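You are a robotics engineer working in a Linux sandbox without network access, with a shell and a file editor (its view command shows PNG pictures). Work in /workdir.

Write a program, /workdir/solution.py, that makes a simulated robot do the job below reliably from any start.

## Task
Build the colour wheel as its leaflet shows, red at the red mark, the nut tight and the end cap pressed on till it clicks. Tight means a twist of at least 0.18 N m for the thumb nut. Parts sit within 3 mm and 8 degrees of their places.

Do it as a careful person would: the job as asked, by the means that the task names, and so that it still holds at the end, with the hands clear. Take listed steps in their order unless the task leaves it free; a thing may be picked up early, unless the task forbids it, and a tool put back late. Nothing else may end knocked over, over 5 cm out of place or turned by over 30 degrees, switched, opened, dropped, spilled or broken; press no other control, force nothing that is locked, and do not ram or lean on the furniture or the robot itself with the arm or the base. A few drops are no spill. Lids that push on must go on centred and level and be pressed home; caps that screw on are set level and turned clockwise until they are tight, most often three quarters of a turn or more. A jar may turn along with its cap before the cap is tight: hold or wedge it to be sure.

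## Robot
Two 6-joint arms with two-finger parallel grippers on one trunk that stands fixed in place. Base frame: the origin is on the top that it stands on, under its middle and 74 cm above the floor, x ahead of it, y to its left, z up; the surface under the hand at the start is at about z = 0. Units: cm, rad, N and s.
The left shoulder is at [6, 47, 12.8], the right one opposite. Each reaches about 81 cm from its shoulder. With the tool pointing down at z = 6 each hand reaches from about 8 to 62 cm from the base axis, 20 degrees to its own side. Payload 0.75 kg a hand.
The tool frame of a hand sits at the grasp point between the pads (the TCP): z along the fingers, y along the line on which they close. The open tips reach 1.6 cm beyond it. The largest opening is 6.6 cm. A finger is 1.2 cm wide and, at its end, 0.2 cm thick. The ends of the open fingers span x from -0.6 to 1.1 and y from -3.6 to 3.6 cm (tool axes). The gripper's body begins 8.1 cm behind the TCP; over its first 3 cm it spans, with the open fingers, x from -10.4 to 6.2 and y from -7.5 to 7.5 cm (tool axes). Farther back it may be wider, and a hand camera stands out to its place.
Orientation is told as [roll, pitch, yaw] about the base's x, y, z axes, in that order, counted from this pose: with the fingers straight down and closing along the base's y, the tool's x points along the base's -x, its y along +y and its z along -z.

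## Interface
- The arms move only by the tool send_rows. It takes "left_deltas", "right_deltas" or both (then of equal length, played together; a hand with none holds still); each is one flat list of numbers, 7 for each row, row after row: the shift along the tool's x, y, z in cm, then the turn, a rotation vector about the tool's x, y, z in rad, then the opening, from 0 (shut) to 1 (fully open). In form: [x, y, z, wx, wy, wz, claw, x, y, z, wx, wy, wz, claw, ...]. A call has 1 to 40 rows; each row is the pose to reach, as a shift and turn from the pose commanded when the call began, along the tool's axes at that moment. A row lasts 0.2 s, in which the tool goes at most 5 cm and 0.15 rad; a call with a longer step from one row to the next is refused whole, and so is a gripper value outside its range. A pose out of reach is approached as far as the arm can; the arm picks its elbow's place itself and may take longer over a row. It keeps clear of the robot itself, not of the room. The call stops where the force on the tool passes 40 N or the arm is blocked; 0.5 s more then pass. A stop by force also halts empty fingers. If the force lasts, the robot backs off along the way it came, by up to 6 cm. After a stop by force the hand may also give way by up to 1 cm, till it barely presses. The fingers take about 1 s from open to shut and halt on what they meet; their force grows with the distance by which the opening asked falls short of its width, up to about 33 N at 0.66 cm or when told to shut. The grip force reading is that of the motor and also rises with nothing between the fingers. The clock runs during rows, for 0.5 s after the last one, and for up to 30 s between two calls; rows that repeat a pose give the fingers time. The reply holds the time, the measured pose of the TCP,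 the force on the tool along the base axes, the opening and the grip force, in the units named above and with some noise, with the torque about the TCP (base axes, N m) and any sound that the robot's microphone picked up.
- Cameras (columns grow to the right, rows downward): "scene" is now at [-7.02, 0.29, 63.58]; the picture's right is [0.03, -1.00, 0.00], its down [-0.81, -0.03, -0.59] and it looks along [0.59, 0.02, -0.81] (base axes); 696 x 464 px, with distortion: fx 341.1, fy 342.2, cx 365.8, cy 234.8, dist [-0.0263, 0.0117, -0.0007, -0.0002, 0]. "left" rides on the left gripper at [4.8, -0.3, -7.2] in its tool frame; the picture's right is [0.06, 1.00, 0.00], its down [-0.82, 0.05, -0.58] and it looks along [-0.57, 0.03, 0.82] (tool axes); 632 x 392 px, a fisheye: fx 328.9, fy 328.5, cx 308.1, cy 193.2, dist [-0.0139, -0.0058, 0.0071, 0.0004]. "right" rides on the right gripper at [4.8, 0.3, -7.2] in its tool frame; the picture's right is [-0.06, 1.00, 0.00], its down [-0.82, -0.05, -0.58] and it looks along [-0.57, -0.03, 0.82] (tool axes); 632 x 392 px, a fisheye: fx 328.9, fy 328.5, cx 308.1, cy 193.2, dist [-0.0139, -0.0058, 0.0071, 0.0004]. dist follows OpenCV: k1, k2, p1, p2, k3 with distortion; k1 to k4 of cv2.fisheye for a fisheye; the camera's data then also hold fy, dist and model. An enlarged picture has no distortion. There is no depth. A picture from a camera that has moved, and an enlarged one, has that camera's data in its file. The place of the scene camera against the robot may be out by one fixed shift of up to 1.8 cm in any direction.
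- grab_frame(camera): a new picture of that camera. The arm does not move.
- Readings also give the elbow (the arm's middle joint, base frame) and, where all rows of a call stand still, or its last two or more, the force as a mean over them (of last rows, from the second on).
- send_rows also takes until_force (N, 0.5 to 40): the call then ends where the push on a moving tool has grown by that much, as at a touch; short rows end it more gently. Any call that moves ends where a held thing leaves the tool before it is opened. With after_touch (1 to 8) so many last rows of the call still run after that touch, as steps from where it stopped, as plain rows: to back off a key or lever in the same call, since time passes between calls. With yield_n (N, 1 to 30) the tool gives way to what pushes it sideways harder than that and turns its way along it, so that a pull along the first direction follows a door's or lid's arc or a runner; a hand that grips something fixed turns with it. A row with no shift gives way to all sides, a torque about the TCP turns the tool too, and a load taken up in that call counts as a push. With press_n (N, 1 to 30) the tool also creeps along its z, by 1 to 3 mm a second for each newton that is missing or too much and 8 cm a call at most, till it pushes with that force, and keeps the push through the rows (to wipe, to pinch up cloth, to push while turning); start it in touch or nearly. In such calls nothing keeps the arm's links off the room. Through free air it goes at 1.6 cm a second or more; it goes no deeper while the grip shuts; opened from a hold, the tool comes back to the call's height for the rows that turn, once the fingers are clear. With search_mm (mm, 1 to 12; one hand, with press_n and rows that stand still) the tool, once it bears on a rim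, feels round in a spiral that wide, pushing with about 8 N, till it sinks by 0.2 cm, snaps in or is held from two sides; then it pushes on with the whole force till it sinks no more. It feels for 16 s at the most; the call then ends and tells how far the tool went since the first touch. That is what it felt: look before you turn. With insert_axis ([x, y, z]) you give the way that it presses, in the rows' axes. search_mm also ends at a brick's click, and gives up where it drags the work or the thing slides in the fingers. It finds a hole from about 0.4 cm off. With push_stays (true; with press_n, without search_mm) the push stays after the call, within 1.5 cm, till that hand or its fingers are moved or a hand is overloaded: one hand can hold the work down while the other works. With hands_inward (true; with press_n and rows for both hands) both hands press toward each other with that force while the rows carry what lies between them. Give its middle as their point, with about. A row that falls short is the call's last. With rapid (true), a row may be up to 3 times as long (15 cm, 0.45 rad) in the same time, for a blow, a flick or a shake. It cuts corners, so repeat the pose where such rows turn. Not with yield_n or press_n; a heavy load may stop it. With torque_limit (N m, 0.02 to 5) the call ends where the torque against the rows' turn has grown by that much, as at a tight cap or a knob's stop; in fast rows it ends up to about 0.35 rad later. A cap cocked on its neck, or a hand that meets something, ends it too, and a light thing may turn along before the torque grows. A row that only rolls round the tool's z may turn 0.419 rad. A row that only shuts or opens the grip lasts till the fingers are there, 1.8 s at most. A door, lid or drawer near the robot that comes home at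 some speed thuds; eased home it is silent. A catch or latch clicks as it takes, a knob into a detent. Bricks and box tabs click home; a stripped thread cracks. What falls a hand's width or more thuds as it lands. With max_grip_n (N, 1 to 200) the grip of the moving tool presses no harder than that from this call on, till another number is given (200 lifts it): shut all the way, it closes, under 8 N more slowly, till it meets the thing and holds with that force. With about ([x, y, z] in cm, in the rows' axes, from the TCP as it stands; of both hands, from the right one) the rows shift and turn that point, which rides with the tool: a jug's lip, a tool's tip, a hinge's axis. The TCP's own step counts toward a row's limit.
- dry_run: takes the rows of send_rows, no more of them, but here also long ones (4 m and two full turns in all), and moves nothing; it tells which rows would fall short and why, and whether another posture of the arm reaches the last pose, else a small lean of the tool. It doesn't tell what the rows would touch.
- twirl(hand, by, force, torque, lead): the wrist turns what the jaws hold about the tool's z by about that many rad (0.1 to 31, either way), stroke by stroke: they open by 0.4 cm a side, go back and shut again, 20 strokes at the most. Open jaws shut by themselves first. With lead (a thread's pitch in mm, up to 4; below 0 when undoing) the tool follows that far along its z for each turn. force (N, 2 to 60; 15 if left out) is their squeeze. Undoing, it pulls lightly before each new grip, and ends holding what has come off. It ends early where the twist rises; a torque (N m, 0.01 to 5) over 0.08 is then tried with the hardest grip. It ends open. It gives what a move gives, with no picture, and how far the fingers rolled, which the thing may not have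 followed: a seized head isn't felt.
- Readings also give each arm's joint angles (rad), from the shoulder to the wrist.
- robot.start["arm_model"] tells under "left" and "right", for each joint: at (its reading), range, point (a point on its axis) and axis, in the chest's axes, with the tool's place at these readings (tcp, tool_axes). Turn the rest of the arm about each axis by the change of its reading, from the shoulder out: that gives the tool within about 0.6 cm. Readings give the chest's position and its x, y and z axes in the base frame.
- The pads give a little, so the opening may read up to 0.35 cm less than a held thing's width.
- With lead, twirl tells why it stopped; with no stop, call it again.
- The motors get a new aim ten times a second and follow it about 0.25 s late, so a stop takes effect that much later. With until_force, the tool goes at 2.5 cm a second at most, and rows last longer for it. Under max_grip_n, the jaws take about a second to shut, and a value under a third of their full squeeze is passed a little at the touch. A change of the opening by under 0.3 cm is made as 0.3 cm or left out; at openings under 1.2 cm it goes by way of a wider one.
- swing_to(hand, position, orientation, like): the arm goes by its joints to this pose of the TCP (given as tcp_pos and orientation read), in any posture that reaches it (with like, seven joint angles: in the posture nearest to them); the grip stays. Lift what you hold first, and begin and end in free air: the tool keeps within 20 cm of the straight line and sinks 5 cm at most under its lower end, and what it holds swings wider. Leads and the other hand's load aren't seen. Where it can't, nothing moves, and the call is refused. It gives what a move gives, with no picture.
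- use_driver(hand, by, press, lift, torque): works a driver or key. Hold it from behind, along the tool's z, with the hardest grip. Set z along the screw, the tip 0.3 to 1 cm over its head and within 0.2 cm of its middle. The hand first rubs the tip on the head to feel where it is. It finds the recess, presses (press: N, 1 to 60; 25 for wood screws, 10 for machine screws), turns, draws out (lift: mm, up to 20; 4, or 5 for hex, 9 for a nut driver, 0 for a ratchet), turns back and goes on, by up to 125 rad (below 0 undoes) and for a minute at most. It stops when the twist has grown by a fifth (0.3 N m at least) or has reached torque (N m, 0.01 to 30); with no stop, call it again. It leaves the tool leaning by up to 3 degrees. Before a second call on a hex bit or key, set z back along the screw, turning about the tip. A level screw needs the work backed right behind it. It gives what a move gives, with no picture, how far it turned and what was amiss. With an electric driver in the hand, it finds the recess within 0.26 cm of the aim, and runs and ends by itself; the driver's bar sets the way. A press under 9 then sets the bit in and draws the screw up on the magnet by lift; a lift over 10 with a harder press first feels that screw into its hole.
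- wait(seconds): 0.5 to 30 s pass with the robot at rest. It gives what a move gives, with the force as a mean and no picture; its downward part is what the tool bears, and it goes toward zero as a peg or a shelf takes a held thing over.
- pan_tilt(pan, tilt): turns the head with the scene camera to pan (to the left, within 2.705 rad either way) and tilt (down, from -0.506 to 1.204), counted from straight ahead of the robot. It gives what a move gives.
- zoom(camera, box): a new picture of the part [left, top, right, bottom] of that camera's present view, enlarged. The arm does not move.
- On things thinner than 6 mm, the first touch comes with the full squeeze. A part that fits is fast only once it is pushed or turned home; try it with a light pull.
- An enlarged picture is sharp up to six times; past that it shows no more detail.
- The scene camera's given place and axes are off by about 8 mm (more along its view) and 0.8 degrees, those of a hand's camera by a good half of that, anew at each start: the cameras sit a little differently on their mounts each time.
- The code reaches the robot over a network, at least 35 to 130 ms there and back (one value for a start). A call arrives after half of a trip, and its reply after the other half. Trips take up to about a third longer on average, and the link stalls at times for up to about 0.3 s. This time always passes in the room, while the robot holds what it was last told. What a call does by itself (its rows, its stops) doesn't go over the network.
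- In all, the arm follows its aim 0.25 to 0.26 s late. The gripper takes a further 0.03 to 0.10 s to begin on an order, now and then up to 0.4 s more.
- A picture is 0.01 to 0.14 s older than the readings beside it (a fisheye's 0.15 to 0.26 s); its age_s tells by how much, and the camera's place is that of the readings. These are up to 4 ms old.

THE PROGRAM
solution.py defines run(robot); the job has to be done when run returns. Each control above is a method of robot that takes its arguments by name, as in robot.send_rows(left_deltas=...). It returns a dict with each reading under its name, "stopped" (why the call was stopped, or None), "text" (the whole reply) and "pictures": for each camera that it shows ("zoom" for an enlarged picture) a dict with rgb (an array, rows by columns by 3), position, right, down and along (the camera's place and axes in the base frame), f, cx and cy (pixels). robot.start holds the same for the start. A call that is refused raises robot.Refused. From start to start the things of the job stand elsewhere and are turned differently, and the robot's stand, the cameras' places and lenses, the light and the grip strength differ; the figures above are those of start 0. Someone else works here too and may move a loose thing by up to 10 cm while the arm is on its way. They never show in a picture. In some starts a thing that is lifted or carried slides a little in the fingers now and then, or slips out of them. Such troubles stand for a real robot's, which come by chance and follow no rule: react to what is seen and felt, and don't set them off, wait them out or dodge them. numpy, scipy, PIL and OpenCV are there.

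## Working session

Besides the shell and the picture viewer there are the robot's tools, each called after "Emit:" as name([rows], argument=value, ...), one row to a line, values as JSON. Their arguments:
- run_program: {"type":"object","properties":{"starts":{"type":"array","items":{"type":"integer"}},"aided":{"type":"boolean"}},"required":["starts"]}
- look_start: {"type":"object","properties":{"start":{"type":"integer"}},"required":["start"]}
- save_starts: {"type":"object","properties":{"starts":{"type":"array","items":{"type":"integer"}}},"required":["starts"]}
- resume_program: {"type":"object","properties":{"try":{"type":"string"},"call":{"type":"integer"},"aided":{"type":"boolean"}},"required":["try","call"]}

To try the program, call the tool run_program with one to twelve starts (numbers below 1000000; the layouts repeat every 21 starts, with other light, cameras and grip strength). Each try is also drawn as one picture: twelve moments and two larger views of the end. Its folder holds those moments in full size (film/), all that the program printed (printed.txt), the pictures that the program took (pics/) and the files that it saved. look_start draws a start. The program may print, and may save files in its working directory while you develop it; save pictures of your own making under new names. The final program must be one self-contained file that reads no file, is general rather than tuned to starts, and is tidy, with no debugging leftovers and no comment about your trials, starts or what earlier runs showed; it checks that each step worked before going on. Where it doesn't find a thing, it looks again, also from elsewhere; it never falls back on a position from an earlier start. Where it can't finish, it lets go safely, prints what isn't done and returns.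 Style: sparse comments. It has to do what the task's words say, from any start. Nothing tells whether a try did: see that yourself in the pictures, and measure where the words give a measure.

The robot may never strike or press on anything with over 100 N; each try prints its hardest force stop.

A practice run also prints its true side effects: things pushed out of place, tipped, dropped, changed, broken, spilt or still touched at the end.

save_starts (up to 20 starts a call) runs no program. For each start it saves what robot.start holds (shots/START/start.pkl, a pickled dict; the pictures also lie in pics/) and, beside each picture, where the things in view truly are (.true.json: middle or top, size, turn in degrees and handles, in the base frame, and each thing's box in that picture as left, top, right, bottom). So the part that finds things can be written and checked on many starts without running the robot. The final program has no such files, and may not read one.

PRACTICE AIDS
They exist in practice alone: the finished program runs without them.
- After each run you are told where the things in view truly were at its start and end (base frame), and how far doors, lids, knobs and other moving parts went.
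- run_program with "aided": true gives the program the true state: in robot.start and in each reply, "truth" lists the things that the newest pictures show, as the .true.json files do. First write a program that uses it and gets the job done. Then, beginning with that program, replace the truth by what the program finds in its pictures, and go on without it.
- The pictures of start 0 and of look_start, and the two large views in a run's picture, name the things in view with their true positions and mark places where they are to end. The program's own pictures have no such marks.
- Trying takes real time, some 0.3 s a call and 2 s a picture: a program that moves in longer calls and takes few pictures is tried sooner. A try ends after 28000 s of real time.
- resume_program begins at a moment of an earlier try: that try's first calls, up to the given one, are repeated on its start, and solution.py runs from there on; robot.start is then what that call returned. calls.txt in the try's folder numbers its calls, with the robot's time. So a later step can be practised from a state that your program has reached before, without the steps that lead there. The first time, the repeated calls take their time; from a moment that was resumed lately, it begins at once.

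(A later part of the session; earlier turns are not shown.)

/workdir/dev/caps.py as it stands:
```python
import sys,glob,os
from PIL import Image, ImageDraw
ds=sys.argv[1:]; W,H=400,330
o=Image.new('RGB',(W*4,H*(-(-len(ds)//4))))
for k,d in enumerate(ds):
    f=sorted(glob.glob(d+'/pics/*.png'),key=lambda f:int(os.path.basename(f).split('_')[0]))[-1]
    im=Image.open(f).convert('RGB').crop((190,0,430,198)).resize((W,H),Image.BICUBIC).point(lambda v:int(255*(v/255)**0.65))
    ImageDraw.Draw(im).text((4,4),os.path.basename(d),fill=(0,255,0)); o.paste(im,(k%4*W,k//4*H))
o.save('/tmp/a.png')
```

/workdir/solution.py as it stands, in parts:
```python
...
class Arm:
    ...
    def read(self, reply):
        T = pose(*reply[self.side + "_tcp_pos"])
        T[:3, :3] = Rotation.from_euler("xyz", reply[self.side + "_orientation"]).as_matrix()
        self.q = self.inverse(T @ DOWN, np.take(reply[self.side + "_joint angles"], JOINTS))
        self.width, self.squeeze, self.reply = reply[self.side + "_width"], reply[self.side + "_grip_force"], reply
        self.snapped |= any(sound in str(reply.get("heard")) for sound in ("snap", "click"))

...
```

Emit:
run_program(starts=[211,310,311,312,313,314,315,316,317,318,319,320])

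```text
start 211: the program ran to its end; ended at 1332 s after 737 calls; force stops 0; side effects: none; picture: runs/052_start211/film.png
truly, at the start (base frame, cm): red colour block middle [13.9, -8.6, 0.8], turned -101.0 degrees; orange colour block middle [33.3, -44.5, 1.7], turned -17.0 degrees; yellow colour block middle [18.5, 16.8, 1.3], turned 1.0 degrees; green colour block middle [45.2, 35.9, 1.7], turned -16.0 degrees; teal colour block middle [33.5, -28.7, 1.7], turned -82.0 degrees; blue colour block middle [12.7, 2.3, 0.8], turned 67.0 degrees; purple colour block middle [21.7, -38.4, 1.7], turned -131.0 degrees; pink colour block middle [33.6, 37.9, 1.7], turned 144.0 degrees; white shade block middle [41.9, 17.3, 2.3], turned -96.0 degrees; grey shade block middle [48.9, -37.5, 2.3], turned 146.0 degrees; black shade block middle [43.4, 27.6, 2.3], turned 48.0 degrees; brown shade block middle [41.9, -26.7, 2.3], turned -83.0 degrees; wooden hub middle [34.4, -19.7, 2.8], turned 152.0 degrees; pointer middle [46.6, -6.6, 1.3], turned 98.0 degrees; steel collar middle [51.6, -13.6, 1.3], turned -165.0 degrees; thumb nut middle [49.7, -25.2, 1.6], turned -90.0 degrees
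truly, at the end (base frame, cm): red colour block middle [39.4, -5.0, 3.5], turned -89.0 degrees; orange colour block middle [37.3, -10.1, 3.5], turned -135.0 degrees; yellow colour block middle [32.1, -12.3, 3.5], turned -179.0 degrees; green colour block middle [27.0, -10.2, 3.5], turned 135.0 degrees; teal colour block middle [24.8, -5.1, 3.5], turned 90.0 degrees; blue colour block middle [26.9, 0.0, 3.5], turned 45.0 degrees; purple colour block middle [32.0, 2.2, 3.5], turned 0.0 degrees; pink colour block middle [37.2, 0.1, 3.5], turned -45.0 degrees; white shade block middle [35.5, -5.0, 4.1], turned -90.0 degrees; grey shade block middle [32.1, -8.5, 4.1], turned -179.0 degrees; black shade block middle [28.7, -5.1, 4.1], turned 90.0 degrees; brown shade block middle [32.1, -1.6, 4.1], turned 0.0 degrees; wooden hub middle [32.2, -5.1, 4.6], turned -177.0 degrees; pointer middle [32.1, -5.1, 6.9], turned 0.0 degrees; steel collar middle [32.1, -5.1, 7.7], turned 166.0 degrees; thumb nut middle [32.1, -5.0, 8.8], turned -146.0 degrees
Fitted: red block
Fitted: orange block
Fitted: yellow block
Fitted: green block
Fitted: teal block
Fitted: blue block
Fitted: purple block
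Trying again: a part slipped out of the left hand
Fitted: pink block
Fitted: white block
Fitted: grey block
Fitted: black block
Fitted: brown block
Fitted: hub
Fitted: pointer
Fitted: collar
Fitted: thumb nut
Fitted: end cap
Done: the nut held a twist of 0.31 N m and the end cap clicked.

start 310: the program ran to its end; ended at 1270 s after 738 calls; force stops 0; side effects: none; picture: runs/052_start310/film.png
truly, at the start (base frame, cm): red colour block middle [13.0, -9.2, 0.8], turned -173.0 degrees; orange colour block middle [34.4, -43.5, 1.7], turned -7.0 degrees; yellow colour block middle [19.5, 11.9, 1.4], turned 158.0 degrees; green colour block middle [49.2, 25.0, 1.7], turned 89.0 degrees; teal colour block middle [33.5, -28.7, 1.7], turned -82.0 degrees; blue colour block middle [20.0, 24.2, 1.5], turned 97.0 degrees; purple colour block middle [14.5, -21.7, 0.8], turned -156.0 degrees; pink colour block middle [33.5, 31.3, 1.7], turned -95.0 degrees; white shade block middle [41.9, 17.3, 2.3], turned -96.0 degrees; grey shade block middle [48.2, -45.9, 2.3], turned -146.0 degrees; black shade block middle [45.5, 37.2, 2.3], turned 179.0 degrees; brown shade block middle [41.9, -26.7, 2.3], turned -83.0 degrees; wooden hub middle [47.8, 13.1, 2.8], turned -177.0 degrees; pointer middle [49.2, -4.7, 1.3], turned -87.0 degrees; steel collar middle [43.0, 10.0, 1.3], turned 43.0 degrees; thumb nut middle [49.7, -22.1, 1.6], turned 96.0 degrees
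truly, at the end (base frame, cm): red colour block middle [39.2, -5.0, 3.5], turned -89.0 degrees; orange colour block middle [37.1, -10.1, 3.5], turned -135.0 degrees; yellow colour block middle [32.0, -12.3, 3.5], turned -180.0 degrees; green colour block middle [26.9, -10.2, 3.5], turned 136.0 degrees; teal colour block middle [24.7, -5.1, 3.5], turned 90.0 degrees; blue colour block middle [26.8, 0.0, 3.5], turned 45.0 degrees; purple colour block middle [31.9, 2.2, 3.5], turned 0.0 degrees; pink colour block middle [37.0, 0.1, 3.5], turned -45.0 degrees; white shade block middle [35.4, -5.0, 4.1], turned -90.0 degrees; grey shade block middle [32.0, -8.5, 4.1], turned -179.0 degrees; black shade block middle [28.5, -5.1, 4.1], turned 90.0 degrees; brown shade block middle [32.0, -1.6, 4.1], turned 0.0 degrees; wooden hub middle [31.9, -5.0, 4.6], turned 154.0 degrees; pointer middle [32.0, -5.0, 6.9], turned -180.0 degrees; steel collar middle [31.9, -5.1, 7.7], turned 148.0 degrees; thumb nut middle [31.9, -5.0, 8.8], turned 35.0 degrees
Fitted: red block
Fitted: orange block
Fitted: yellow block
Fitted: green block
Fitted: teal block
Fitted: blue block
Fitted: purple block
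Fitted: pink block
Fitted: white block
Fitted: grey block
Fitted: black block
Fitted: brown block
Fitted: hub
Fitted: pointer
Fitted: collar
Fitted: thumb nut
Fitted: end cap
Done: the nut held a twist of 0.39 N m and the end cap clicked.

start 311: the program ran to its end; ended at 1374 s after 741 calls; force stops 0; side effects: none; picture: runs/052_start311/film.png
truly, at the start (base frame, cm): red colour block middle [8.5, -24.6, 0.8], turned 70.0 degrees; orange colour block middle [33.5, -40.7, 1.7], turned -100.0 degrees; yellow colour block middle [22.6, 18.8, 1.7], turned 11.0 degrees; green colour block middle [42.8, 27.3, 1.7], turned -77.0 degrees; teal colour block middle [33.5, -28.7, 1.7], turned -82.0 degrees; blue colour block middle [13.7, 16.4, 0.8], turned -117.0 degrees; purple colour block middle [25.5, -40.7, 1.7], turned -85.0 degrees; pink colour block middle [33.5, 31.3, 1.7], turned -95.0 degrees; white shade block middle [43.2, 15.4, 2.3], turned -18.0 degrees; grey shade block middle [49.5, -37.8, 2.3], turned 99.0 degrees; black shade block middle [44.7, 37.6, 2.3], turned -86.0 degrees; brown shade block middle [41.9, -26.7, 2.3], turned -83.0 degrees; wooden hub middle [51.7, 12.6, 2.8], turned -173.0 degrees; pointer middle [51.2, -3.2, 1.3], turned -81.0 degrees; steel collar middle [51.4, -25.6, 1.3], turned -81.0 degrees; thumb nut middle [38.8, -19.3, 1.6], turned 99.0 degrees
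truly, at the end (base frame, cm): red colour block middle [39.4, -5.2, 3.5], turned -91.0 degrees; orange colour block middle [37.3, -10.2, 3.5], turned -136.0 degrees; yellow colour block middle [32.1, -12.2, 3.5], turned 179.0 degrees; green colour block middle [27.0, -10.0, 3.5], turned 134.0 degrees; teal colour block middle [25.0, -4.9, 3.5], turned 89.0 degrees; blue colour block middle [27.2, 0.2, 3.5], turned 44.0 degrees; purple colour block middle [32.4, 2.2, 3.5], turned -1.0 degrees; pink colour block middle [37.4, 0.0, 3.5], turned -46.0 degrees; white shade block middle [35.7, -5.1, 4.1], turned -91.0 degrees; grey shade block middle [32.2, -8.5, 4.1], turned 180.0 degrees; black shade block middle [28.8, -5.0, 4.1], turned 89.0 degrees; brown shade block middle [32.3, -1.6, 4.1], turned -1.0 degrees; wooden hub middle [32.3, -5.0, 4.6], turned 121.0 degrees; pointer middle [32.2, -5.0, 6.9], turned 177.0 degrees; steel collar middle [32.2, -5.0, 7.7], turned -114.0 degrees; thumb nut middle [32.2, -5.0, 8.8], turned 101.0 degrees
Fitted: red block
Fitted: orange block
Fitted: yellow block
Fitted: green block
Fitted: teal block
Fitted: blue block
Fitted: purple block
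Fitted: pink block
Fitted: white block
Fitted: grey block
Fitted: black block
Fitted: brown block
Fitted: hub
Fitted: pointer
Fitted: collar
Fitted: thumb nut
Fitted: end cap
Done: the nut held a twist of 0.34 N m and the end cap clicked.

start 312: the program ran to its end; ended at 1265 s after 713 calls; force stops 0; side effects: none; picture: runs/052_start312/film.png
truly, at the start (base frame, cm): red colour block middle [7.2, -11.5, 0.8], turned 118.0 degrees; orange colour block middle [34.0, -45.6, 1.7], turned -118.0 degrees; yellow colour block middle [10.8, 24.2, 0.8], turned 151.0 degrees; green colour block middle [48.6, 32.4, 1.7], turned 173.0 degrees; teal colour block middle [33.5, -28.7, 1.7], turned -82.0 degrees; blue colour block middle [25.8, 20.1, 1.7], turned 68.0 degrees; purple colour block middle [9.4, -25.6, 0.8], turned -138.0 degrees; pink colour block middle [34.7, 30.0, 1.7], turned 180.0 degrees; white shade block middle [49.2, -8.0, 2.3], turned -171.0 degrees; grey shade block middle [44.9, -44.1, 2.3], turned -41.0 degrees; black shade block middle [33.0, 21.1, 2.3], turned -88.0 degrees; brown shade block middle [40.0, -24.0, 2.3], turned -89.0 degrees; wooden hub middle [44.7, 16.9, 2.8], turned 174.0 degrees; pointer middle [36.5, 10.7, 1.3], turned 0.0 degrees; steel collar middle [45.8, -20.1, 1.3], turned -83.0 degrees; thumb nut middle [50.6, -23.1, 1.6], turned 112.0 degrees
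truly, at the end (base frame, cm): red colour block middle [39.2, -5.7, 3.5], turned -91.0 degrees; orange colour block middle [36.9, -10.8, 3.5], turned -136.0 degrees; yellow colour block middle [31.8, -12.8, 3.5], turned 179.0 degrees; green colour block middle [26.8, -10.6, 3.5], turned 134.0 degrees; teal colour block middle [24.7, -5.5, 3.5], turned 89.0 degrees; blue colour block middle [26.9, -0.4, 3.5], turned 44.0 degrees; purple colour block middle [32.0, 1.6, 3.5], turned 0.0 degrees; pink colour block middle [37.1, -0.6, 3.5], turned -46.0 degrees; white shade block middle [35.3, -5.7, 4.1], turned -91.0 degrees; grey shade block middle [31.8, -9.1, 4.1], turned -180.0 degrees; black shade block middle [28.5, -5.6, 4.1], turned 89.0 degrees; brown shade block middle [32.0, -2.2, 4.1], turned -1.0 degrees; wooden hub middle [31.9, -5.7, 4.6], turned 156.0 degrees; pointer middle [31.9, -5.6, 6.9], turned -1.0 degrees; steel collar middle [31.9, -5.7, 7.7], turned -119.0 degrees; thumb nut middle [31.9, -5.6, 8.8], turned 54.0 degrees
Fitted: red block
Fitted: orange block
Fitted: yellow block
Fitted: green block
Fitted: teal block
Fitted: blue block
Fitted: purple block
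Fitted: pink block
Fitted: white block
Fitted: grey block
Fitted: black block
Fitted: brown block
Fitted: hub
Fitted: pointer
Fitted: collar
Fitted: thumb nut
Fitted: end cap
Done: the nut held a twist of 0.35 N m and the end cap clicked.

start 313: the program ran to its end; ended at 1449 s after 836 calls; force stops 0; side effects: none; picture: runs/052_start313/film.png
truly, at the start (base frame, cm): red colour block middle [5.4, -16.5, 0.8], turned 122.0 degrees; orange colour block middle [36.5, -39.1, 1.7], turned -11.0 degrees; yellow colour block middle [21.5, 15.8, 1.7], turned -65.0 degrees; green colour block middle [44.4, 39.1, 1.4], turned 21.0 degrees; teal colour block middle [33.5, -28.7, 1.7], turned -82.0 degrees; blue colour block middle [17.9, 28.8, 0.8], turned -71.0 degrees; purple colour block middle [19.8, -40.7, 1.4], turned -129.0 degrees; pink colour block middle [35.5, 38.4, 1.5], turned -85.0 degrees; white shade block middle [35.0, 14.1, 2.3], turned -132.0 degrees; grey shade block middle [46.2, -41.8, 2.3], turned -124.0 degrees; black shade block middle [46.3, 25.9, 2.3], turned -68.0 degrees; brown shade block middle [41.9, -26.7, 2.3], turned -83.0 degrees; wooden hub middle [44.2, 12.0, 2.8], turned 75.0 degrees; pointer middle [49.2, -4.7, 1.3], turned -87.0 degrees; steel collar middle [45.6, -17.5, 1.3], turned -162.0 degrees; thumb nut middle [49.3, -22.8, 1.6], turned 51.0 degrees
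truly, at the end (base frame, cm): red colour block middle [39.7, -4.2, 3.5], turned -89.0 degrees; orange colour block middle [37.6, -9.3, 3.5], turned -134.0 degrees; yellow colour block middle [32.5, -11.5, 3.5], turned -179.0 degrees; green colour block middle [27.4, -9.4, 3.5], turned 136.0 degrees; teal colour block middle [25.2, -4.4, 3.5], turned 90.0 degrees; blue colour block middle [27.3, 0.8, 3.5], turned 46.0 degrees; purple colour block middle [32.3, 3.0, 3.5], turned 1.0 degrees; pink colour block middle [37.5, 0.9, 3.5], turned -44.0 degrees; white shade block middle [35.9, -4.2, 4.1], turned -89.0 degrees; grey shade block middle [32.5, -7.7, 4.1], turned -179.0 degrees; black shade block middle [29.0, -4.3, 4.1], turned 91.0 degrees; brown shade block middle [32.4, -0.8, 4.1], turned 1.0 degrees; wooden hub middle [32.4, -4.2, 4.6], turned 58.0 degrees; pointer middle [32.4, -4.3, 6.9], turned 1.0 degrees; steel collar middle [32.4, -4.2, 7.7], turned -175.0 degrees; thumb nut middle [32.4, -4.3, 8.8], turned -19.0 degrees
Fitted: red block
Fitted: orange block
Fitted: yellow block
Fitted: green block
Fitted: teal block
Trying again: the fingers did not get down beside the blue block
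Fitted: blue block
Fitted: purple block
Fitted: pink block
Fitted: white block
Fitted: grey block
Fitted: black block
Fitted: brown block
Fitted: hub
Trying again: the pointer is not where it was
Fitted: pointer
Fitted: collar
Trying again: the thumb nut slid in the fingers
Fitted: thumb nut
Fitted: end cap
Done: the nut held a twist of 0.37 N m and the end cap clicked.

start 314: the program ran to its end; ended at 1216 s after 694 calls; force stops 0; side effects: none; picture: runs/052_start314/film.png
truly, at the start (base frame, cm): red colour block middle [26.4, -30.1, 1.7], turned -101.0 degrees; orange colour block middle [39.0, -43.2, 1.7], turned -157.0 degrees; yellow colour block middle [4.7, 13.4, 0.8], turned -166.0 degrees; green colour block middle [33.5, 19.3, 1.7], turned -80.0 degrees; teal colour block middle [33.5, -28.7, 1.7], turned -82.0 degrees; blue colour block middle [3.9, 22.3, 0.8], turned 172.0 degrees; purple colour block middle [9.8, -24.2, 0.8], turned 123.0 degrees; pink colour block middle [33.5, 31.3, 1.7], turned -95.0 degrees; white shade block middle [39.1, 10.7, 2.3], turned 6.0 degrees; grey shade block middle [49.6, -32.5, 2.3], turned -8.0 degrees; black shade block middle [45.4, 27.0, 2.3], turned 88.0 degrees; brown shade block middle [41.9, -26.7, 2.3], turned -83.0 degrees; wooden hub middle [50.9, 7.8, 2.8], turned -17.0 degrees; pointer middle [47.9, -9.3, 1.3], turned 110.0 degrees; steel collar middle [42.1, -19.7, 1.3], turned -92.0 degrees; thumb nut middle [49.7, -25.2, 1.6], turned -90.0 degrees
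truly, at the end (base frame, cm): red colour block middle [39.7, -4.2, 3.5], turned -89.0 degrees; orange colour block middle [37.7, -9.4, 3.5], turned -134.0 degrees; yellow colour block middle [32.6, -11.5, 3.5], turned -179.0 degrees; green colour block middle [27.5, -9.5, 3.5], turned 136.0 degrees; teal colour block middle [25.3, -4.4, 3.5], turned 91.0 degrees; blue colour block middle [27.3, 0.7, 3.5], turned 46.0 degrees; purple colour block middle [32.4, 2.9, 3.5], turned 1.0 degrees; pink colour block middle [37.5, 0.8, 3.5], turned -45.0 degrees; white shade block middle [36.0, -4.3, 4.1], turned -89.0 degrees; grey shade block middle [32.5, -7.8, 4.1], turned -179.0 degrees; black shade block middle [29.0, -4.4, 4.1], turned 90.0 degrees; brown shade block middle [32.5, -0.9, 4.1], turned 1.0 degrees; wooden hub middle [32.5, -4.3, 4.6], turned -41.0 degrees; pointer middle [32.5, -4.4, 6.9], turned 2.0 degrees; steel collar middle [32.5, -4.4, 7.7], turned -59.0 degrees; thumb nut middle [32.5, -4.3, 8.8], turned -147.0 degrees
Trying again: the red block is not where it was
Fitted: red block
Fitted: orange block
Fitted: yellow block
Fitted: green block
Fitted: teal block
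Fitted: blue block
Fitted: purple block
Fitted: pink block
Fitted: white block
Fitted: grey block
Fitted: black block
Fitted: brown block
Fitted: hub
Fitted: pointer
Fitted: collar
Fitted: thumb nut
Fitted: end cap
Done: the nut held a twist of 0.31 N m and the end cap clicked.

start 315: the program ran to its end; ended at 1284 s after 728 calls; force stops 0; side effects: none; picture: runs/052_start315/film.png
truly, at the start (base frame, cm): red colour block middle [21.7, -15.4, 1.7], turned -22.0 degrees; orange colour block middle [34.1, -38.0, 1.7], turned -107.0 degrees; yellow colour block middle [14.7, 8.2, 0.8], turned -122.0 degrees; green colour block middle [36.3, 23.0, 1.7], turned -90.0 degrees; teal colour block middle [33.5, -23.7, 1.7], turned -82.0 degrees; blue colour block middle [17.9, 36.0, 1.2], turned -56.0 degrees; purple colour block middle [21.0, -32.5, 1.7], turned 53.0 degrees; pink colour block middle [48.9, 34.6, 1.7], turned -9.0 degrees; white shade block middle [41.9, 22.3, 2.3], turned -96.0 degrees; grey shade block middle [43.4, -39.1, 2.3], turned 50.0 degrees; black shade block middle [35.2, 41.2, 2.3], turned 90.0 degrees; brown shade block middle [41.1, -17.3, 2.3], turned -84.0 degrees; wooden hub middle [48.7, 14.8, 2.8], turned -90.0 degrees; pointer middle [49.0, 2.5, 1.3], turned 96.0 degrees; steel collar middle [46.8, -12.3, 1.3], turned -180.0 degrees; thumb nut middle [49.7, -20.2, 1.6], turned -90.0 degrees
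truly, at the end (base frame, cm): red colour block middle [39.9, 0.9, 3.5], turned -91.0 degrees; orange colour block middle [37.8, -4.2, 3.5], turned -135.0 degrees; yellow colour block middle [32.6, -6.2, 3.5], turned 179.0 degrees; green colour block middle [27.5, -4.1, 3.5], turned 135.0 degrees; teal colour block middle [25.5, 1.0, 3.5], turned 89.0 degrees; blue colour block middle [27.7, 6.1, 3.5], turned 44.0 degrees; purple colour block middle [32.8, 8.2, 3.5], turned 0.0 degrees; pink colour block middle [37.9, 6.0, 3.5], turned -46.0 degrees; white shade block middle [36.1, 1.0, 4.1], turned -90.0 degrees; grey shade block middle [32.7, -2.5, 4.1], turned 179.0 degrees; black shade block middle [29.3, 1.1, 4.1], turned 89.0 degrees; brown shade block middle [32.7, 4.4, 4.1], turned 0.0 degrees; wooden hub middle [32.7, 1.0, 4.6], turned 29.0 degrees; pointer middle [32.7, 1.0, 6.9], turned 180.0 degrees; steel collar middle [32.7, 1.0, 7.7], turned 59.0 degrees; thumb nut middle [32.7, 1.0, 8.8], turned 122.0 degrees
Fitted: red block
Fitted: orange block
Fitted: yellow block
Fitted: green block
Fitted: teal block
Fitted: blue block
Fitted: purple block
Fitted: pink block
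Fitted: white block
Fitted: grey block
Fitted: black block
Fitted: brown block
Fitted: hub
Fitted: pointer
Fitted: collar
Fitted: thumb nut
Fitted: end cap
Done: the nut held a twist of 0.35 N m and the end cap clicked.

start 316: the program ran to its end; ended at 1391 s after 783 calls; force stops 0; side effects: none; picture: runs/052_start316/film.png
truly, at the start (base frame, cm): red colour block middle [13.9, -8.6, 0.8], turned -101.0 degrees; orange colour block middle [33.3, -44.5, 1.7], turned -17.0 degrees; yellow colour block middle [18.5, 16.8, 1.3], turned 1.0 degrees; green colour block middle [45.2, 35.9, 1.7], turned -16.0 degrees; teal colour block middle [33.5, -28.7, 1.7], turned -82.0 degrees; blue colour block middle [12.7, 2.3, 0.8], turned 67.0 degrees; purple colour block middle [21.7, -38.4, 1.7], turned -131.0 degrees; pink colour block middle [33.6, 37.9, 1.7], turned 144.0 degrees; white shade block middle [41.9, 17.3, 2.3], turned -96.0 degrees; grey shade block middle [48.9, -37.5, 2.3], turned 146.0 degrees; black shade block middle [43.4, 27.6, 2.3], turned 48.0 degrees; brown shade block middle [41.9, -26.7, 2.3], turned -83.0 degrees; wooden hub middle [34.4, -19.7, 2.8], turned 152.0 degrees; pointer middle [46.6, -6.6, 1.3], turned 98.0 degrees; steel collar middle [51.6, -13.6, 1.3], turned -165.0 degrees; thumb nut middle [49.7, -25.2, 1.6], turned -90.0 degrees
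truly, at the end (base frame, cm): red colour block middle [39.6, -4.4, 3.5], turned -89.0 degrees; orange colour block middle [37.5, -9.6, 3.5], turned -134.0 degrees; yellow colour block middle [32.5, -11.7, 3.5], turned -179.0 degrees; green colour block middle [27.3, -9.7, 3.5], turned 136.0 degrees; teal colour block middle [25.1, -4.6, 3.5], turned 91.0 degrees; blue colour block middle [27.1, 0.5, 3.5], turned 46.0 degrees; purple colour block middle [32.2, 2.7, 3.5], turned 1.0 degrees; pink colour block middle [37.4, 0.7, 3.5], turned -44.0 degrees; white shade block middle [35.8, -4.4, 4.1], turned -89.0 degrees; grey shade block middle [32.4, -8.0, 4.1], turned -179.0 degrees; black shade block middle [28.9, -4.5, 4.1], turned 92.0 degrees; brown shade block middle [32.3, -1.0, 4.1], turned 1.0 degrees; wooden hub middle [32.3, -4.6, 4.6], turned -176.0 degrees; pointer middle [32.4, -4.6, 6.9], turned 0.0 degrees; steel collar middle [32.4, -4.5, 7.7], turned 167.0 degrees; thumb nut middle [32.3, -4.5, 8.8], turned -168.0 degrees
Fitted: red block
Fitted: orange block
Fitted: yellow block
Fitted: green block
Fitted: teal block
Trying again: the blue block slid in the fingers
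Fitted: blue block
Fitted: purple block
Fitted: pink block
Trying again: a part slipped out of the left hand
Fitted: white block
Fitted: grey block
Fitted: black block
Fitted: brown block
Fitted: hub
Fitted: pointer
Fitted: collar
Fitted: thumb nut
Fitted: end cap
Done: the nut held a twist of 0.37 N m and the end cap clicked.

start 317: the program ran to its end; ended at 1431 s after 773 calls; force stops 0; side effects: none; picture: runs/052_start317/film.png
truly, at the start (base frame, cm): red colour block middle [19.4, -24.8, 1.4], turned -110.0 degrees; orange colour block middle [33.7, -46.9, 1.7], turned 9.0 degrees; yellow colour block middle [5.4, 13.2, 0.8], turned 22.0 degrees; green colour block middle [33.2, 27.8, 1.7], turned -85.0 degrees; teal colour block middle [33.5, -28.7, 1.7], turned -82.0 degrees; blue colour block middle [2.8, 28.9, 0.8], turned -90.0 degrees; purple colour block middle [19.8, -37.8, 1.4], turned -108.0 degrees; pink colour block middle [49.0, 28.3, 1.7], turned -119.0 degrees; white shade block middle [41.9, 17.3, 2.3], turned -96.0 degrees; grey shade block middle [45.8, -32.0, 2.3], turned 159.0 degrees; black shade block middle [38.7, 39.5, 1.9], turned -142.0 degrees; brown shade block middle [41.0, -21.2, 2.3], turned 116.0 degrees; wooden hub middle [32.5, 17.7, 2.8], turned -90.0 degrees; pointer middle [49.9, -7.7, 1.3], turned -72.0 degrees; steel collar middle [49.2, -18.2, 1.3], turned -90.0 degrees; thumb nut middle [50.1, -23.0, 1.6], turned 142.0 degrees
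truly, at the end (base frame, cm): red colour block middle [39.7, -4.9, 3.5], turned -89.0 degrees; orange colour block middle [37.6, -9.9, 3.5], turned -135.0 degrees; yellow colour block middle [32.5, -12.1, 3.5], turned -180.0 degrees; green colour block middle [27.4, -9.9, 3.5], turned 135.0 degrees; teal colour block middle [25.3, -4.8, 3.5], turned 90.0 degrees; blue colour block middle [27.4, 0.3, 3.5], turned 46.0 degrees; purple colour block middle [32.5, 2.4, 3.5], turned 0.0 degrees; pink colour block middle [37.6, 0.3, 3.5], turned -45.0 degrees; white shade block middle [36.0, -4.9, 4.1], turned -90.0 degrees; grey shade block middle [32.5, -8.3, 4.1], turned -180.0 degrees; black shade block middle [29.0, -4.9, 4.1], turned 90.0 degrees; brown shade block middle [32.5, -1.4, 4.1], turned 1.0 degrees; wooden hub middle [32.5, -4.8, 4.6], turned -97.0 degrees; pointer middle [32.5, -4.9, 6.9], turned -179.0 degrees; steel collar middle [32.5, -4.9, 7.7], turned -119.0 degrees; thumb nut middle [32.5, -4.9, 8.8], turned 86.0 degrees
Fitted: red block
Fitted: orange block
Fitted: yellow block
Fitted: green block
Fitted: teal block
Fitted: blue block
Fitted: purple block
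Fitted: pink block
Fitted: white block
Fitted: grey block
Fitted: black block
Fitted: brown block
Fitted: hub
Fitted: pointer
Fitted: collar
Fitted: thumb nut
Fitted: end cap
Done: the nut held a twist of 0.32 N m and the end cap clicked.

start 318: the program ran to its end; ended at 1305 s after 741 calls; force stops 0; side effects: none; picture: runs/052_start318/film.png
truly, at the start (base frame, cm): red colour block middle [18.9, -26.9, 1.3], turned 52.0 degrees; orange colour block middle [33.5, -40.7, 1.7], turned -100.0 degrees; yellow colour block middle [10.6, 3.9, 0.8], turned 59.0 degrees; green colour block middle [49.5, 30.4, 1.7], turned 12.0 degrees; teal colour block middle [33.5, -28.7, 1.7], turned -82.0 degrees; blue colour block middle [22.9, 29.7, 1.7], turned -71.0 degrees; purple colour block middle [25.5, -40.7, 1.7], turned -85.0 degrees; pink colour block middle [40.5, 37.5, 1.7], turned 67.0 degrees; white shade block middle [41.9, 17.3, 2.3], turned -96.0 degrees; grey shade block middle [43.5, -36.8, 2.3], turned -62.0 degrees; black shade block middle [33.7, 19.8, 2.3], turned 151.0 degrees; brown shade block middle [41.9, -26.7, 2.3], turned -83.0 degrees; wooden hub middle [49.4, 13.8, 2.8], turned 66.0 degrees; pointer middle [49.2, -4.7, 1.3], turned -87.0 degrees; steel collar middle [50.6, 6.2, 1.3], turned 93.0 degrees; thumb nut middle [50.5, -15.7, 1.6], turned -95.0 degrees
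truly, at the end (base frame, cm): red colour block middle [39.2, -5.4, 3.5], turned -91.0 degrees; orange colour block middle [37.0, -10.4, 3.5], turned -136.0 degrees; yellow colour block middle [31.8, -12.5, 3.5], turned 179.0 degrees; green colour block middle [26.7, -10.3, 3.5], turned 135.0 degrees; teal colour block middle [24.7, -5.2, 3.5], turned 89.0 degrees; blue colour block middle [26.9, -0.1, 3.5], turned 44.0 degrees; purple colour block middle [32.1, 1.9, 3.5], turned -1.0 degrees; pink colour block middle [37.2, -0.2, 3.5], turned -46.0 degrees; white shade block middle [35.4, -5.3, 4.1], turned -91.0 degrees; grey shade block middle [31.9, -8.7, 4.1], turned 179.0 degrees; black shade block middle [28.5, -5.2, 4.1], turned 89.0 degrees; brown shade block middle [32.0, -1.8, 4.1], turned 0.0 degrees; wooden hub middle [31.9, -5.3, 4.6], turned 6.0 degrees; pointer middle [31.9, -5.3, 6.9], turned 177.0 degrees; steel collar middle [32.0, -5.3, 7.7], turned 18.0 degrees; thumb nut middle [31.9, -5.3, 8.8], turned -154.0 degrees
Fitted: red block
Fitted: orange block
Fitted: yellow block
Fitted: green block
Fitted: teal block
Fitted: blue block
Fitted: purple block
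Fitted: pink block
Fitted: white block
Fitted: grey block
Fitted: black block
Fitted: brown block
Fitted: hub
Fitted: pointer
Fitted: collar
Fitted: thumb nut
Fitted: end cap
Done: the nut held a twist of 0.33 N m and the end cap clicked.

start 319: the program ran to its end; ended at 1266 s after 730 calls; force stops 0; side effects: none; picture: runs/052_start319/film.png
truly, at the start (base frame, cm): red colour block middle [17.8, -16.3, 1.2], turned -37.0 degrees; orange colour block middle [33.5, -35.7, 1.7], turned -100.0 degrees; yellow colour block middle [23.2, 18.7, 1.7], turned 153.0 degrees; green colour block middle [48.0, 39.6, 1.7], turned 88.0 degrees; teal colour block middle [33.5, -23.7, 1.7], turned -82.0 degrees; blue colour block middle [25.5, 36.3, 1.7], turned -84.0 degrees; purple colour block middle [22.7, -32.9, 1.7], turned 108.0 degrees; pink colour block middle [33.7, 23.5, 1.7], turned 142.0 degrees; white shade block middle [41.9, 22.3, 2.3], turned -96.0 degrees; grey shade block middle [45.7, -34.5, 2.3], turned 99.0 degrees; black shade block middle [41.4, 35.3, 2.3], turned -86.0 degrees; brown shade block middle [41.9, -21.7, 2.3], turned -83.0 degrees; wooden hub middle [51.5, 21.2, 2.8], turned -178.0 degrees; pointer middle [48.0, 9.3, 1.3], turned -107.0 degrees; steel collar middle [48.7, -10.5, 1.3], turned -124.0 degrees; thumb nut middle [51.3, -19.7, 1.6], turned -90.0 degrees
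truly, at the end (base frame, cm): red colour block middle [40.1, 0.2, 3.5], turned -91.0 degrees; orange colour block middle [37.9, -4.9, 3.5], turned -136.0 degrees; yellow colour block middle [32.8, -6.9, 3.5], turned 179.0 degrees; green colour block middle [27.7, -4.8, 3.5], turned 134.0 degrees; teal colour block middle [25.7, 0.3, 3.5], turned 89.0 degrees; blue colour block middle [27.8, 5.4, 3.5], turned 44.0 degrees; purple colour block middle [33.0, 7.5, 3.5], turned -1.0 degrees; pink colour block middle [38.0, 5.3, 3.5], turned -46.0 degrees; white shade block middle [36.3, 0.2, 4.1], turned -90.0 degrees; grey shade block middle [32.8, -3.2, 4.1], turned 179.0 degrees; black shade block middle [29.4, 0.3, 4.1], turned 89.0 degrees; brown shade block middle [32.9, 3.7, 4.1], turned -2.0 degrees; wooden hub middle [32.9, 0.3, 4.6], turned -40.0 degrees; pointer middle [32.9, 0.3, 6.9], turned -1.0 degrees; steel collar middle [32.8, 0.2, 7.7], turned -64.0 degrees; thumb nut middle [32.8, 0.3, 8.8], turned 122.0 degrees
Fitted: red block
Fitted: orange block
Fitted: yellow block
Fitted: green block
Trying again: the teal block is not where it was
Fitted: teal block
Fitted: blue block
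Fitted: purple block
Fitted: pink block
Fitted: white block
Fitted: grey block
Fitted: black block
Fitted: brown block
Fitted: hub
Fitted: pointer
Fitted: collar
Fitted: thumb nut
Fitted: end cap
Done: the nut held a twist of 0.36 N m and the end cap clicked.

start 320: the program ran to its end; ended at 1272 s after 699 calls; force stops 0; side effects: none; picture: runs/052_start320/film.png
truly, at the start (base frame, cm): red colour block middle [18.9, -22.2, 1.3], turned -139.0 degrees; orange colour block middle [49.3, -44.6, 1.7], turned -176.0 degrees; yellow colour block middle [17.3, 11.7, 1.2], turned -38.0 degrees; green colour block middle [33.3, 21.2, 1.7], turned -46.0 degrees; teal colour block middle [33.5, -28.7, 1.7], turned -82.0 degrees; blue colour block middle [17.8, 31.0, 1.2], turned -60.0 degrees; purple colour block middle [26.7, -38.8, 1.7], turned 177.0 degrees; pink colour block middle [33.5, 31.3, 1.7], turned -95.0 degrees; white shade block middle [46.6, 12.4, 2.3], turned 157.0 degrees; grey shade block middle [48.4, -37.0, 2.3], turned 46.0 degrees; black shade block middle [47.2, 27.2, 2.3], turned 148.0 degrees; brown shade block middle [41.9, -26.7, 2.3], turned -83.0 degrees; wooden hub middle [34.3, 9.7, 2.8], turned 93.0 degrees; pointer middle [47.2, -0.3, 1.3], turned 91.0 degrees; steel collar middle [45.5, -18.4, 1.3], turned 41.0 degrees; thumb nut middle [51.4, -26.8, 1.6], turned 136.0 degrees
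truly, at the end (base frame, cm): red colour block middle [39.7, -4.6, 3.5], turned -90.0 degrees; orange colour block middle [37.6, -9.6, 3.5], turned -135.0 degrees; yellow colour block middle [32.5, -11.8, 3.5], turned 180.0 degrees; green colour block middle [27.4, -9.7, 3.5], turned 135.0 degrees; teal colour block middle [25.3, -4.6, 3.5], turned 90.0 degrees; blue colour block middle [27.4, 0.6, 3.5], turned 45.0 degrees; purple colour block middle [32.5, 2.7, 3.5], turned 0.0 degrees; pink colour block middle [37.6, 0.6, 3.5], turned -45.0 degrees; white shade block middle [36.0, -4.6, 4.1], turned -90.0 degrees; grey shade block middle [32.5, -8.0, 4.1], turned -180.0 degrees; black shade block middle [29.0, -4.6, 4.1], turned 90.0 degrees; brown shade block middle [32.5, -1.1, 4.1], turned -1.0 degrees; wooden hub middle [32.5, -4.6, 4.6], turned 89.0 degrees; pointer middle [32.5, -4.6, 6.9], turned -1.0 degrees; steel collar middle [32.5, -4.6, 7.7], turned 24.0 degrees; thumb nut middle [32.5, -4.6, 8.8], turned 79.0 degrees
Fitted: red block
Fitted: orange block
Fitted: yellow block
Fitted: green block
Fitted: teal block
Fitted: blue block
Fitted: purple block
Fitted: pink block
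Fitted: white block
Fitted: grey block
Fitted: black block
Fitted: brown block
Fitted: hub
Fitted: pointer
Fitted: collar
Fitted: thumb nut
Fitted: end cap
Done: the nut held a twist of 0.30 N m and the end cap clicked.
```

```bash
cd /workdir/dev; cmp ../solution.py final_052.py && echo same; ls -d ../runs/052_*; python caps.py ../runs/052_*; wc -l ../solution.py; python -c "import ast;ast.parse(open('../solution.py').read());print('ok')"; grep -nE "open\(|truth|pickle|imwrite|\.save\(" ../solution.py
```

```text
same
../runs/052_start211
../runs/052_start310
../runs/052_start311
../runs/052_start312
../runs/052_start313
../runs/052_start314
../runs/052_start315
../runs/052_start316
../runs/052_start317
../runs/052_start318
../runs/052_start319
../runs/052_start320
1953 ../solution.py
ok
```

View /tmp/a.png

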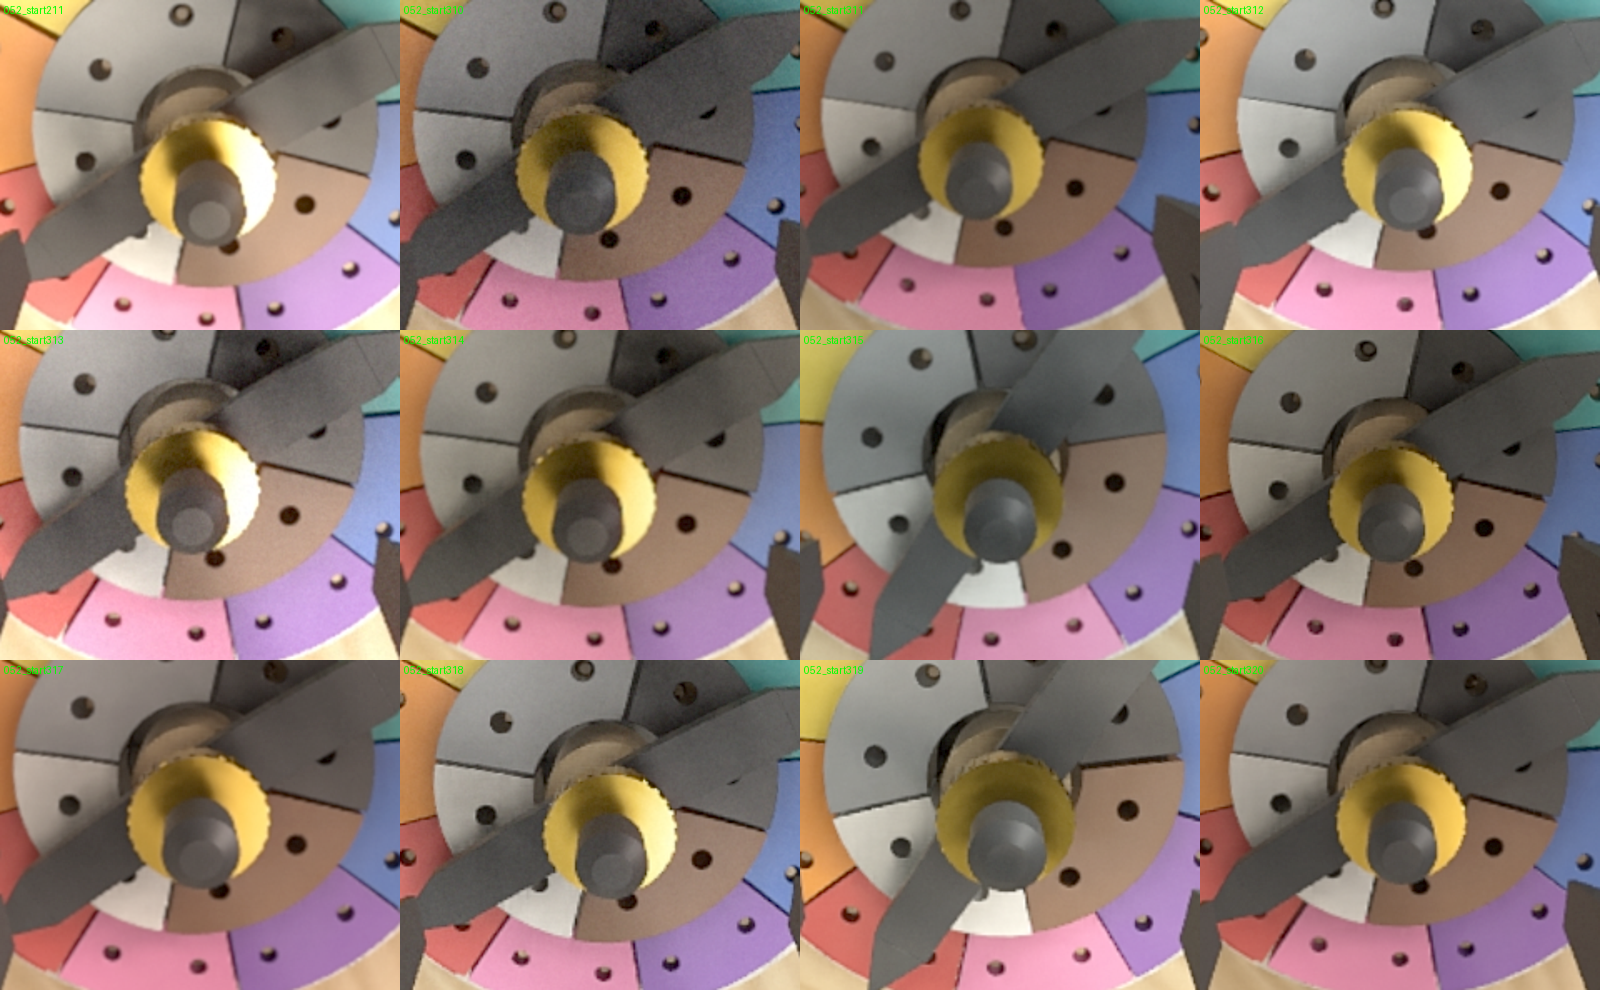

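```bash
cd /workdir; for d in runs/052_*; do echo "== $d"; tail -n 12 $d/printed.txt; done; grep -n "#" solution.py | head -60
```

```text
== runs/052_start211
Trying again: a part slipped out of the left hand
Fitted: pink block
Fitted: white block
Fitted: grey block
Fitted: black block
Fitted: brown block
Fitted: hub
Fitted: pointer
Fitted: collar
Fitted: thumb nut
Fitted: end cap
Done: the nut held a twist of 0.31 N m and the end cap clicked.
== runs/052_start310
Fitted: purple block
Fitted: pink block
Fitted: white block
Fitted: grey block
Fitted: black block
Fitted: brown block
Fitted: hub
Fitted: pointer
Fitted: collar
Fitted: thumb nut
Fitted: end cap
Done: the nut held a twist of 0.39 N m and the end cap clicked.
== runs/052_start311
Fitted: purple block
Fitted: pink block
Fitted: white block
Fitted: grey block
Fitted: black block
Fitted: brown block
Fitted: hub
Fitted: pointer
Fitted: collar
Fitted: thumb nut
Fitted: end cap
Done: the nut held a twist of 0.34 N m and the end cap clicked.
== runs/052_start312
Fitted: purple block
Fitted: pink block
Fitted: white block
Fitted: grey block
Fitted: black block
Fitted: brown block
Fitted: hub
Fitted: pointer
Fitted: collar
Fitted: thumb nut
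Fitted: end cap
Done: the nut held a twist of 0.35 N m and the end cap clicked.
== runs/052_start313
Fitted: white block
Fitted: grey block
Fitted: black block
Fitted: brown block
Fitted: hub
Trying again: the pointer is not where it was
Fitted: pointer
Fitted: collar
Trying again: the thumb nut slid in the fingers
Fitted: thumb nut
Fitted: end cap
Done: the nut held a twist of 0.37 N m and the end cap clicked.
== runs/052_start314
Fitted: purple block
Fitted: pink block
Fitted: white block
Fitted: grey block
Fitted: black block
Fitted: brown block
Fitted: hub
Fitted: pointer
Fitted: collar
Fitted: thumb nut
Fitted: end cap
Done: the nut held a twist of 0.31 N m and the end cap clicked.
== runs/052_start315
Fitted: purple block
Fitted: pink block
Fitted: white block
Fitted: grey block
Fitted: black block
Fitted: brown block
Fitted: hub
Fitted: pointer
Fitted: collar
Fitted: thumb nut
Fitted: end cap
Done: the nut held a twist of 0.35 N m and the end cap clicked.
== runs/052_start316
Fitted: pink block
Trying again: a part slipped out of the left hand
Fitted: white block
Fitted: grey block
Fitted: black block
Fitted: brown block
Fitted: hub
Fitted: pointer
Fitted: collar
Fitted: thumb nut
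Fitted: end cap
Done: the nut held a twist of 0.37 N m and the end cap clicked.
== runs/052_start317
Fitted: purple block
Fitted: pink block
Fitted: white block
Fitted: grey block
Fitted: black block
Fitted: brown block
Fitted: hub
Fitted: pointer
Fitted: collar
Fitted: thumb nut
Fitted: end cap
Done: the nut held a twist of 0.32 N m and the end cap clicked.
== runs/052_start318
Fitted: purple block
Fitted: pink block
Fitted: white block
Fitted: grey block
Fitted: black block
Fitted: brown block
Fitted: hub
Fitted: pointer
Fitted: collar
Fitted: thumb nut
Fitted: end cap
Done: the nut held a twist of 0.33 N m and the end cap clicked.
== runs/052_start319
Fitted: purple block
Fitted: pink block
Fitted: white block
Fitted: grey block
Fitted: black block
Fitted: brown block
Fitted: hub
Fitted: pointer
Fitted: collar
Fitted: thumb nut
Fitted: end cap
Done: the nut held a twist of 0.36 N m and the end cap clicked.
== runs/052_start320
Fitted: purple block
Fitted: pink block
Fitted: white block
Fitted: grey block
Fitted: black block
Fitted: brown block
Fitted: hub
Fitted: pointer
Fitted: collar
Fitted: thumb nut
Fitted: end cap
Done: the nut held a twist of 0.30 N m and the end cap clicked.
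31:# ---------------------------------------------------------------- geometry
101:# ---------------------------------------------------------------- shapes
267:# ---------------------------------------------------------------- parts and grips
408:# ---------------------------------------------------------------- pictures
579:# ---------------------------------------------------------------- finding things
633:    return np.maximum(like, 0.4 * (part.shape is COLLAR))  # steel mirrors what is around it
660:    by_face, by_holes = (0.1, 1.0) if shape is HUB else (0.8, 0.9)  # the hub has the colour of the board
777:# ---------------------------------------------------------------- the table
834:# ---------------------------------------------------------------- arms
1055:        self.read(self.robot.send_rows(**{self.side + "_deltas": rows}, until_force=1))  # a stop resets the command
1089:        time.sleep(0.3)  # the picture is older than the readings
1115:# ---------------------------------------------------------------- the job
1133:    # -------- looking
1281:    # -------- getting about
1376:    # -------- planning
1480:    # -------- picking up
1547:    # -------- putting down
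1710:            part.lies = felt  # it mirrors the dark gripper and hardly shows against the pointer
1809:    # -------- step by step
1842:                part.lies = None  # shut fingers hide the part, so the head has to look before and after a push
```

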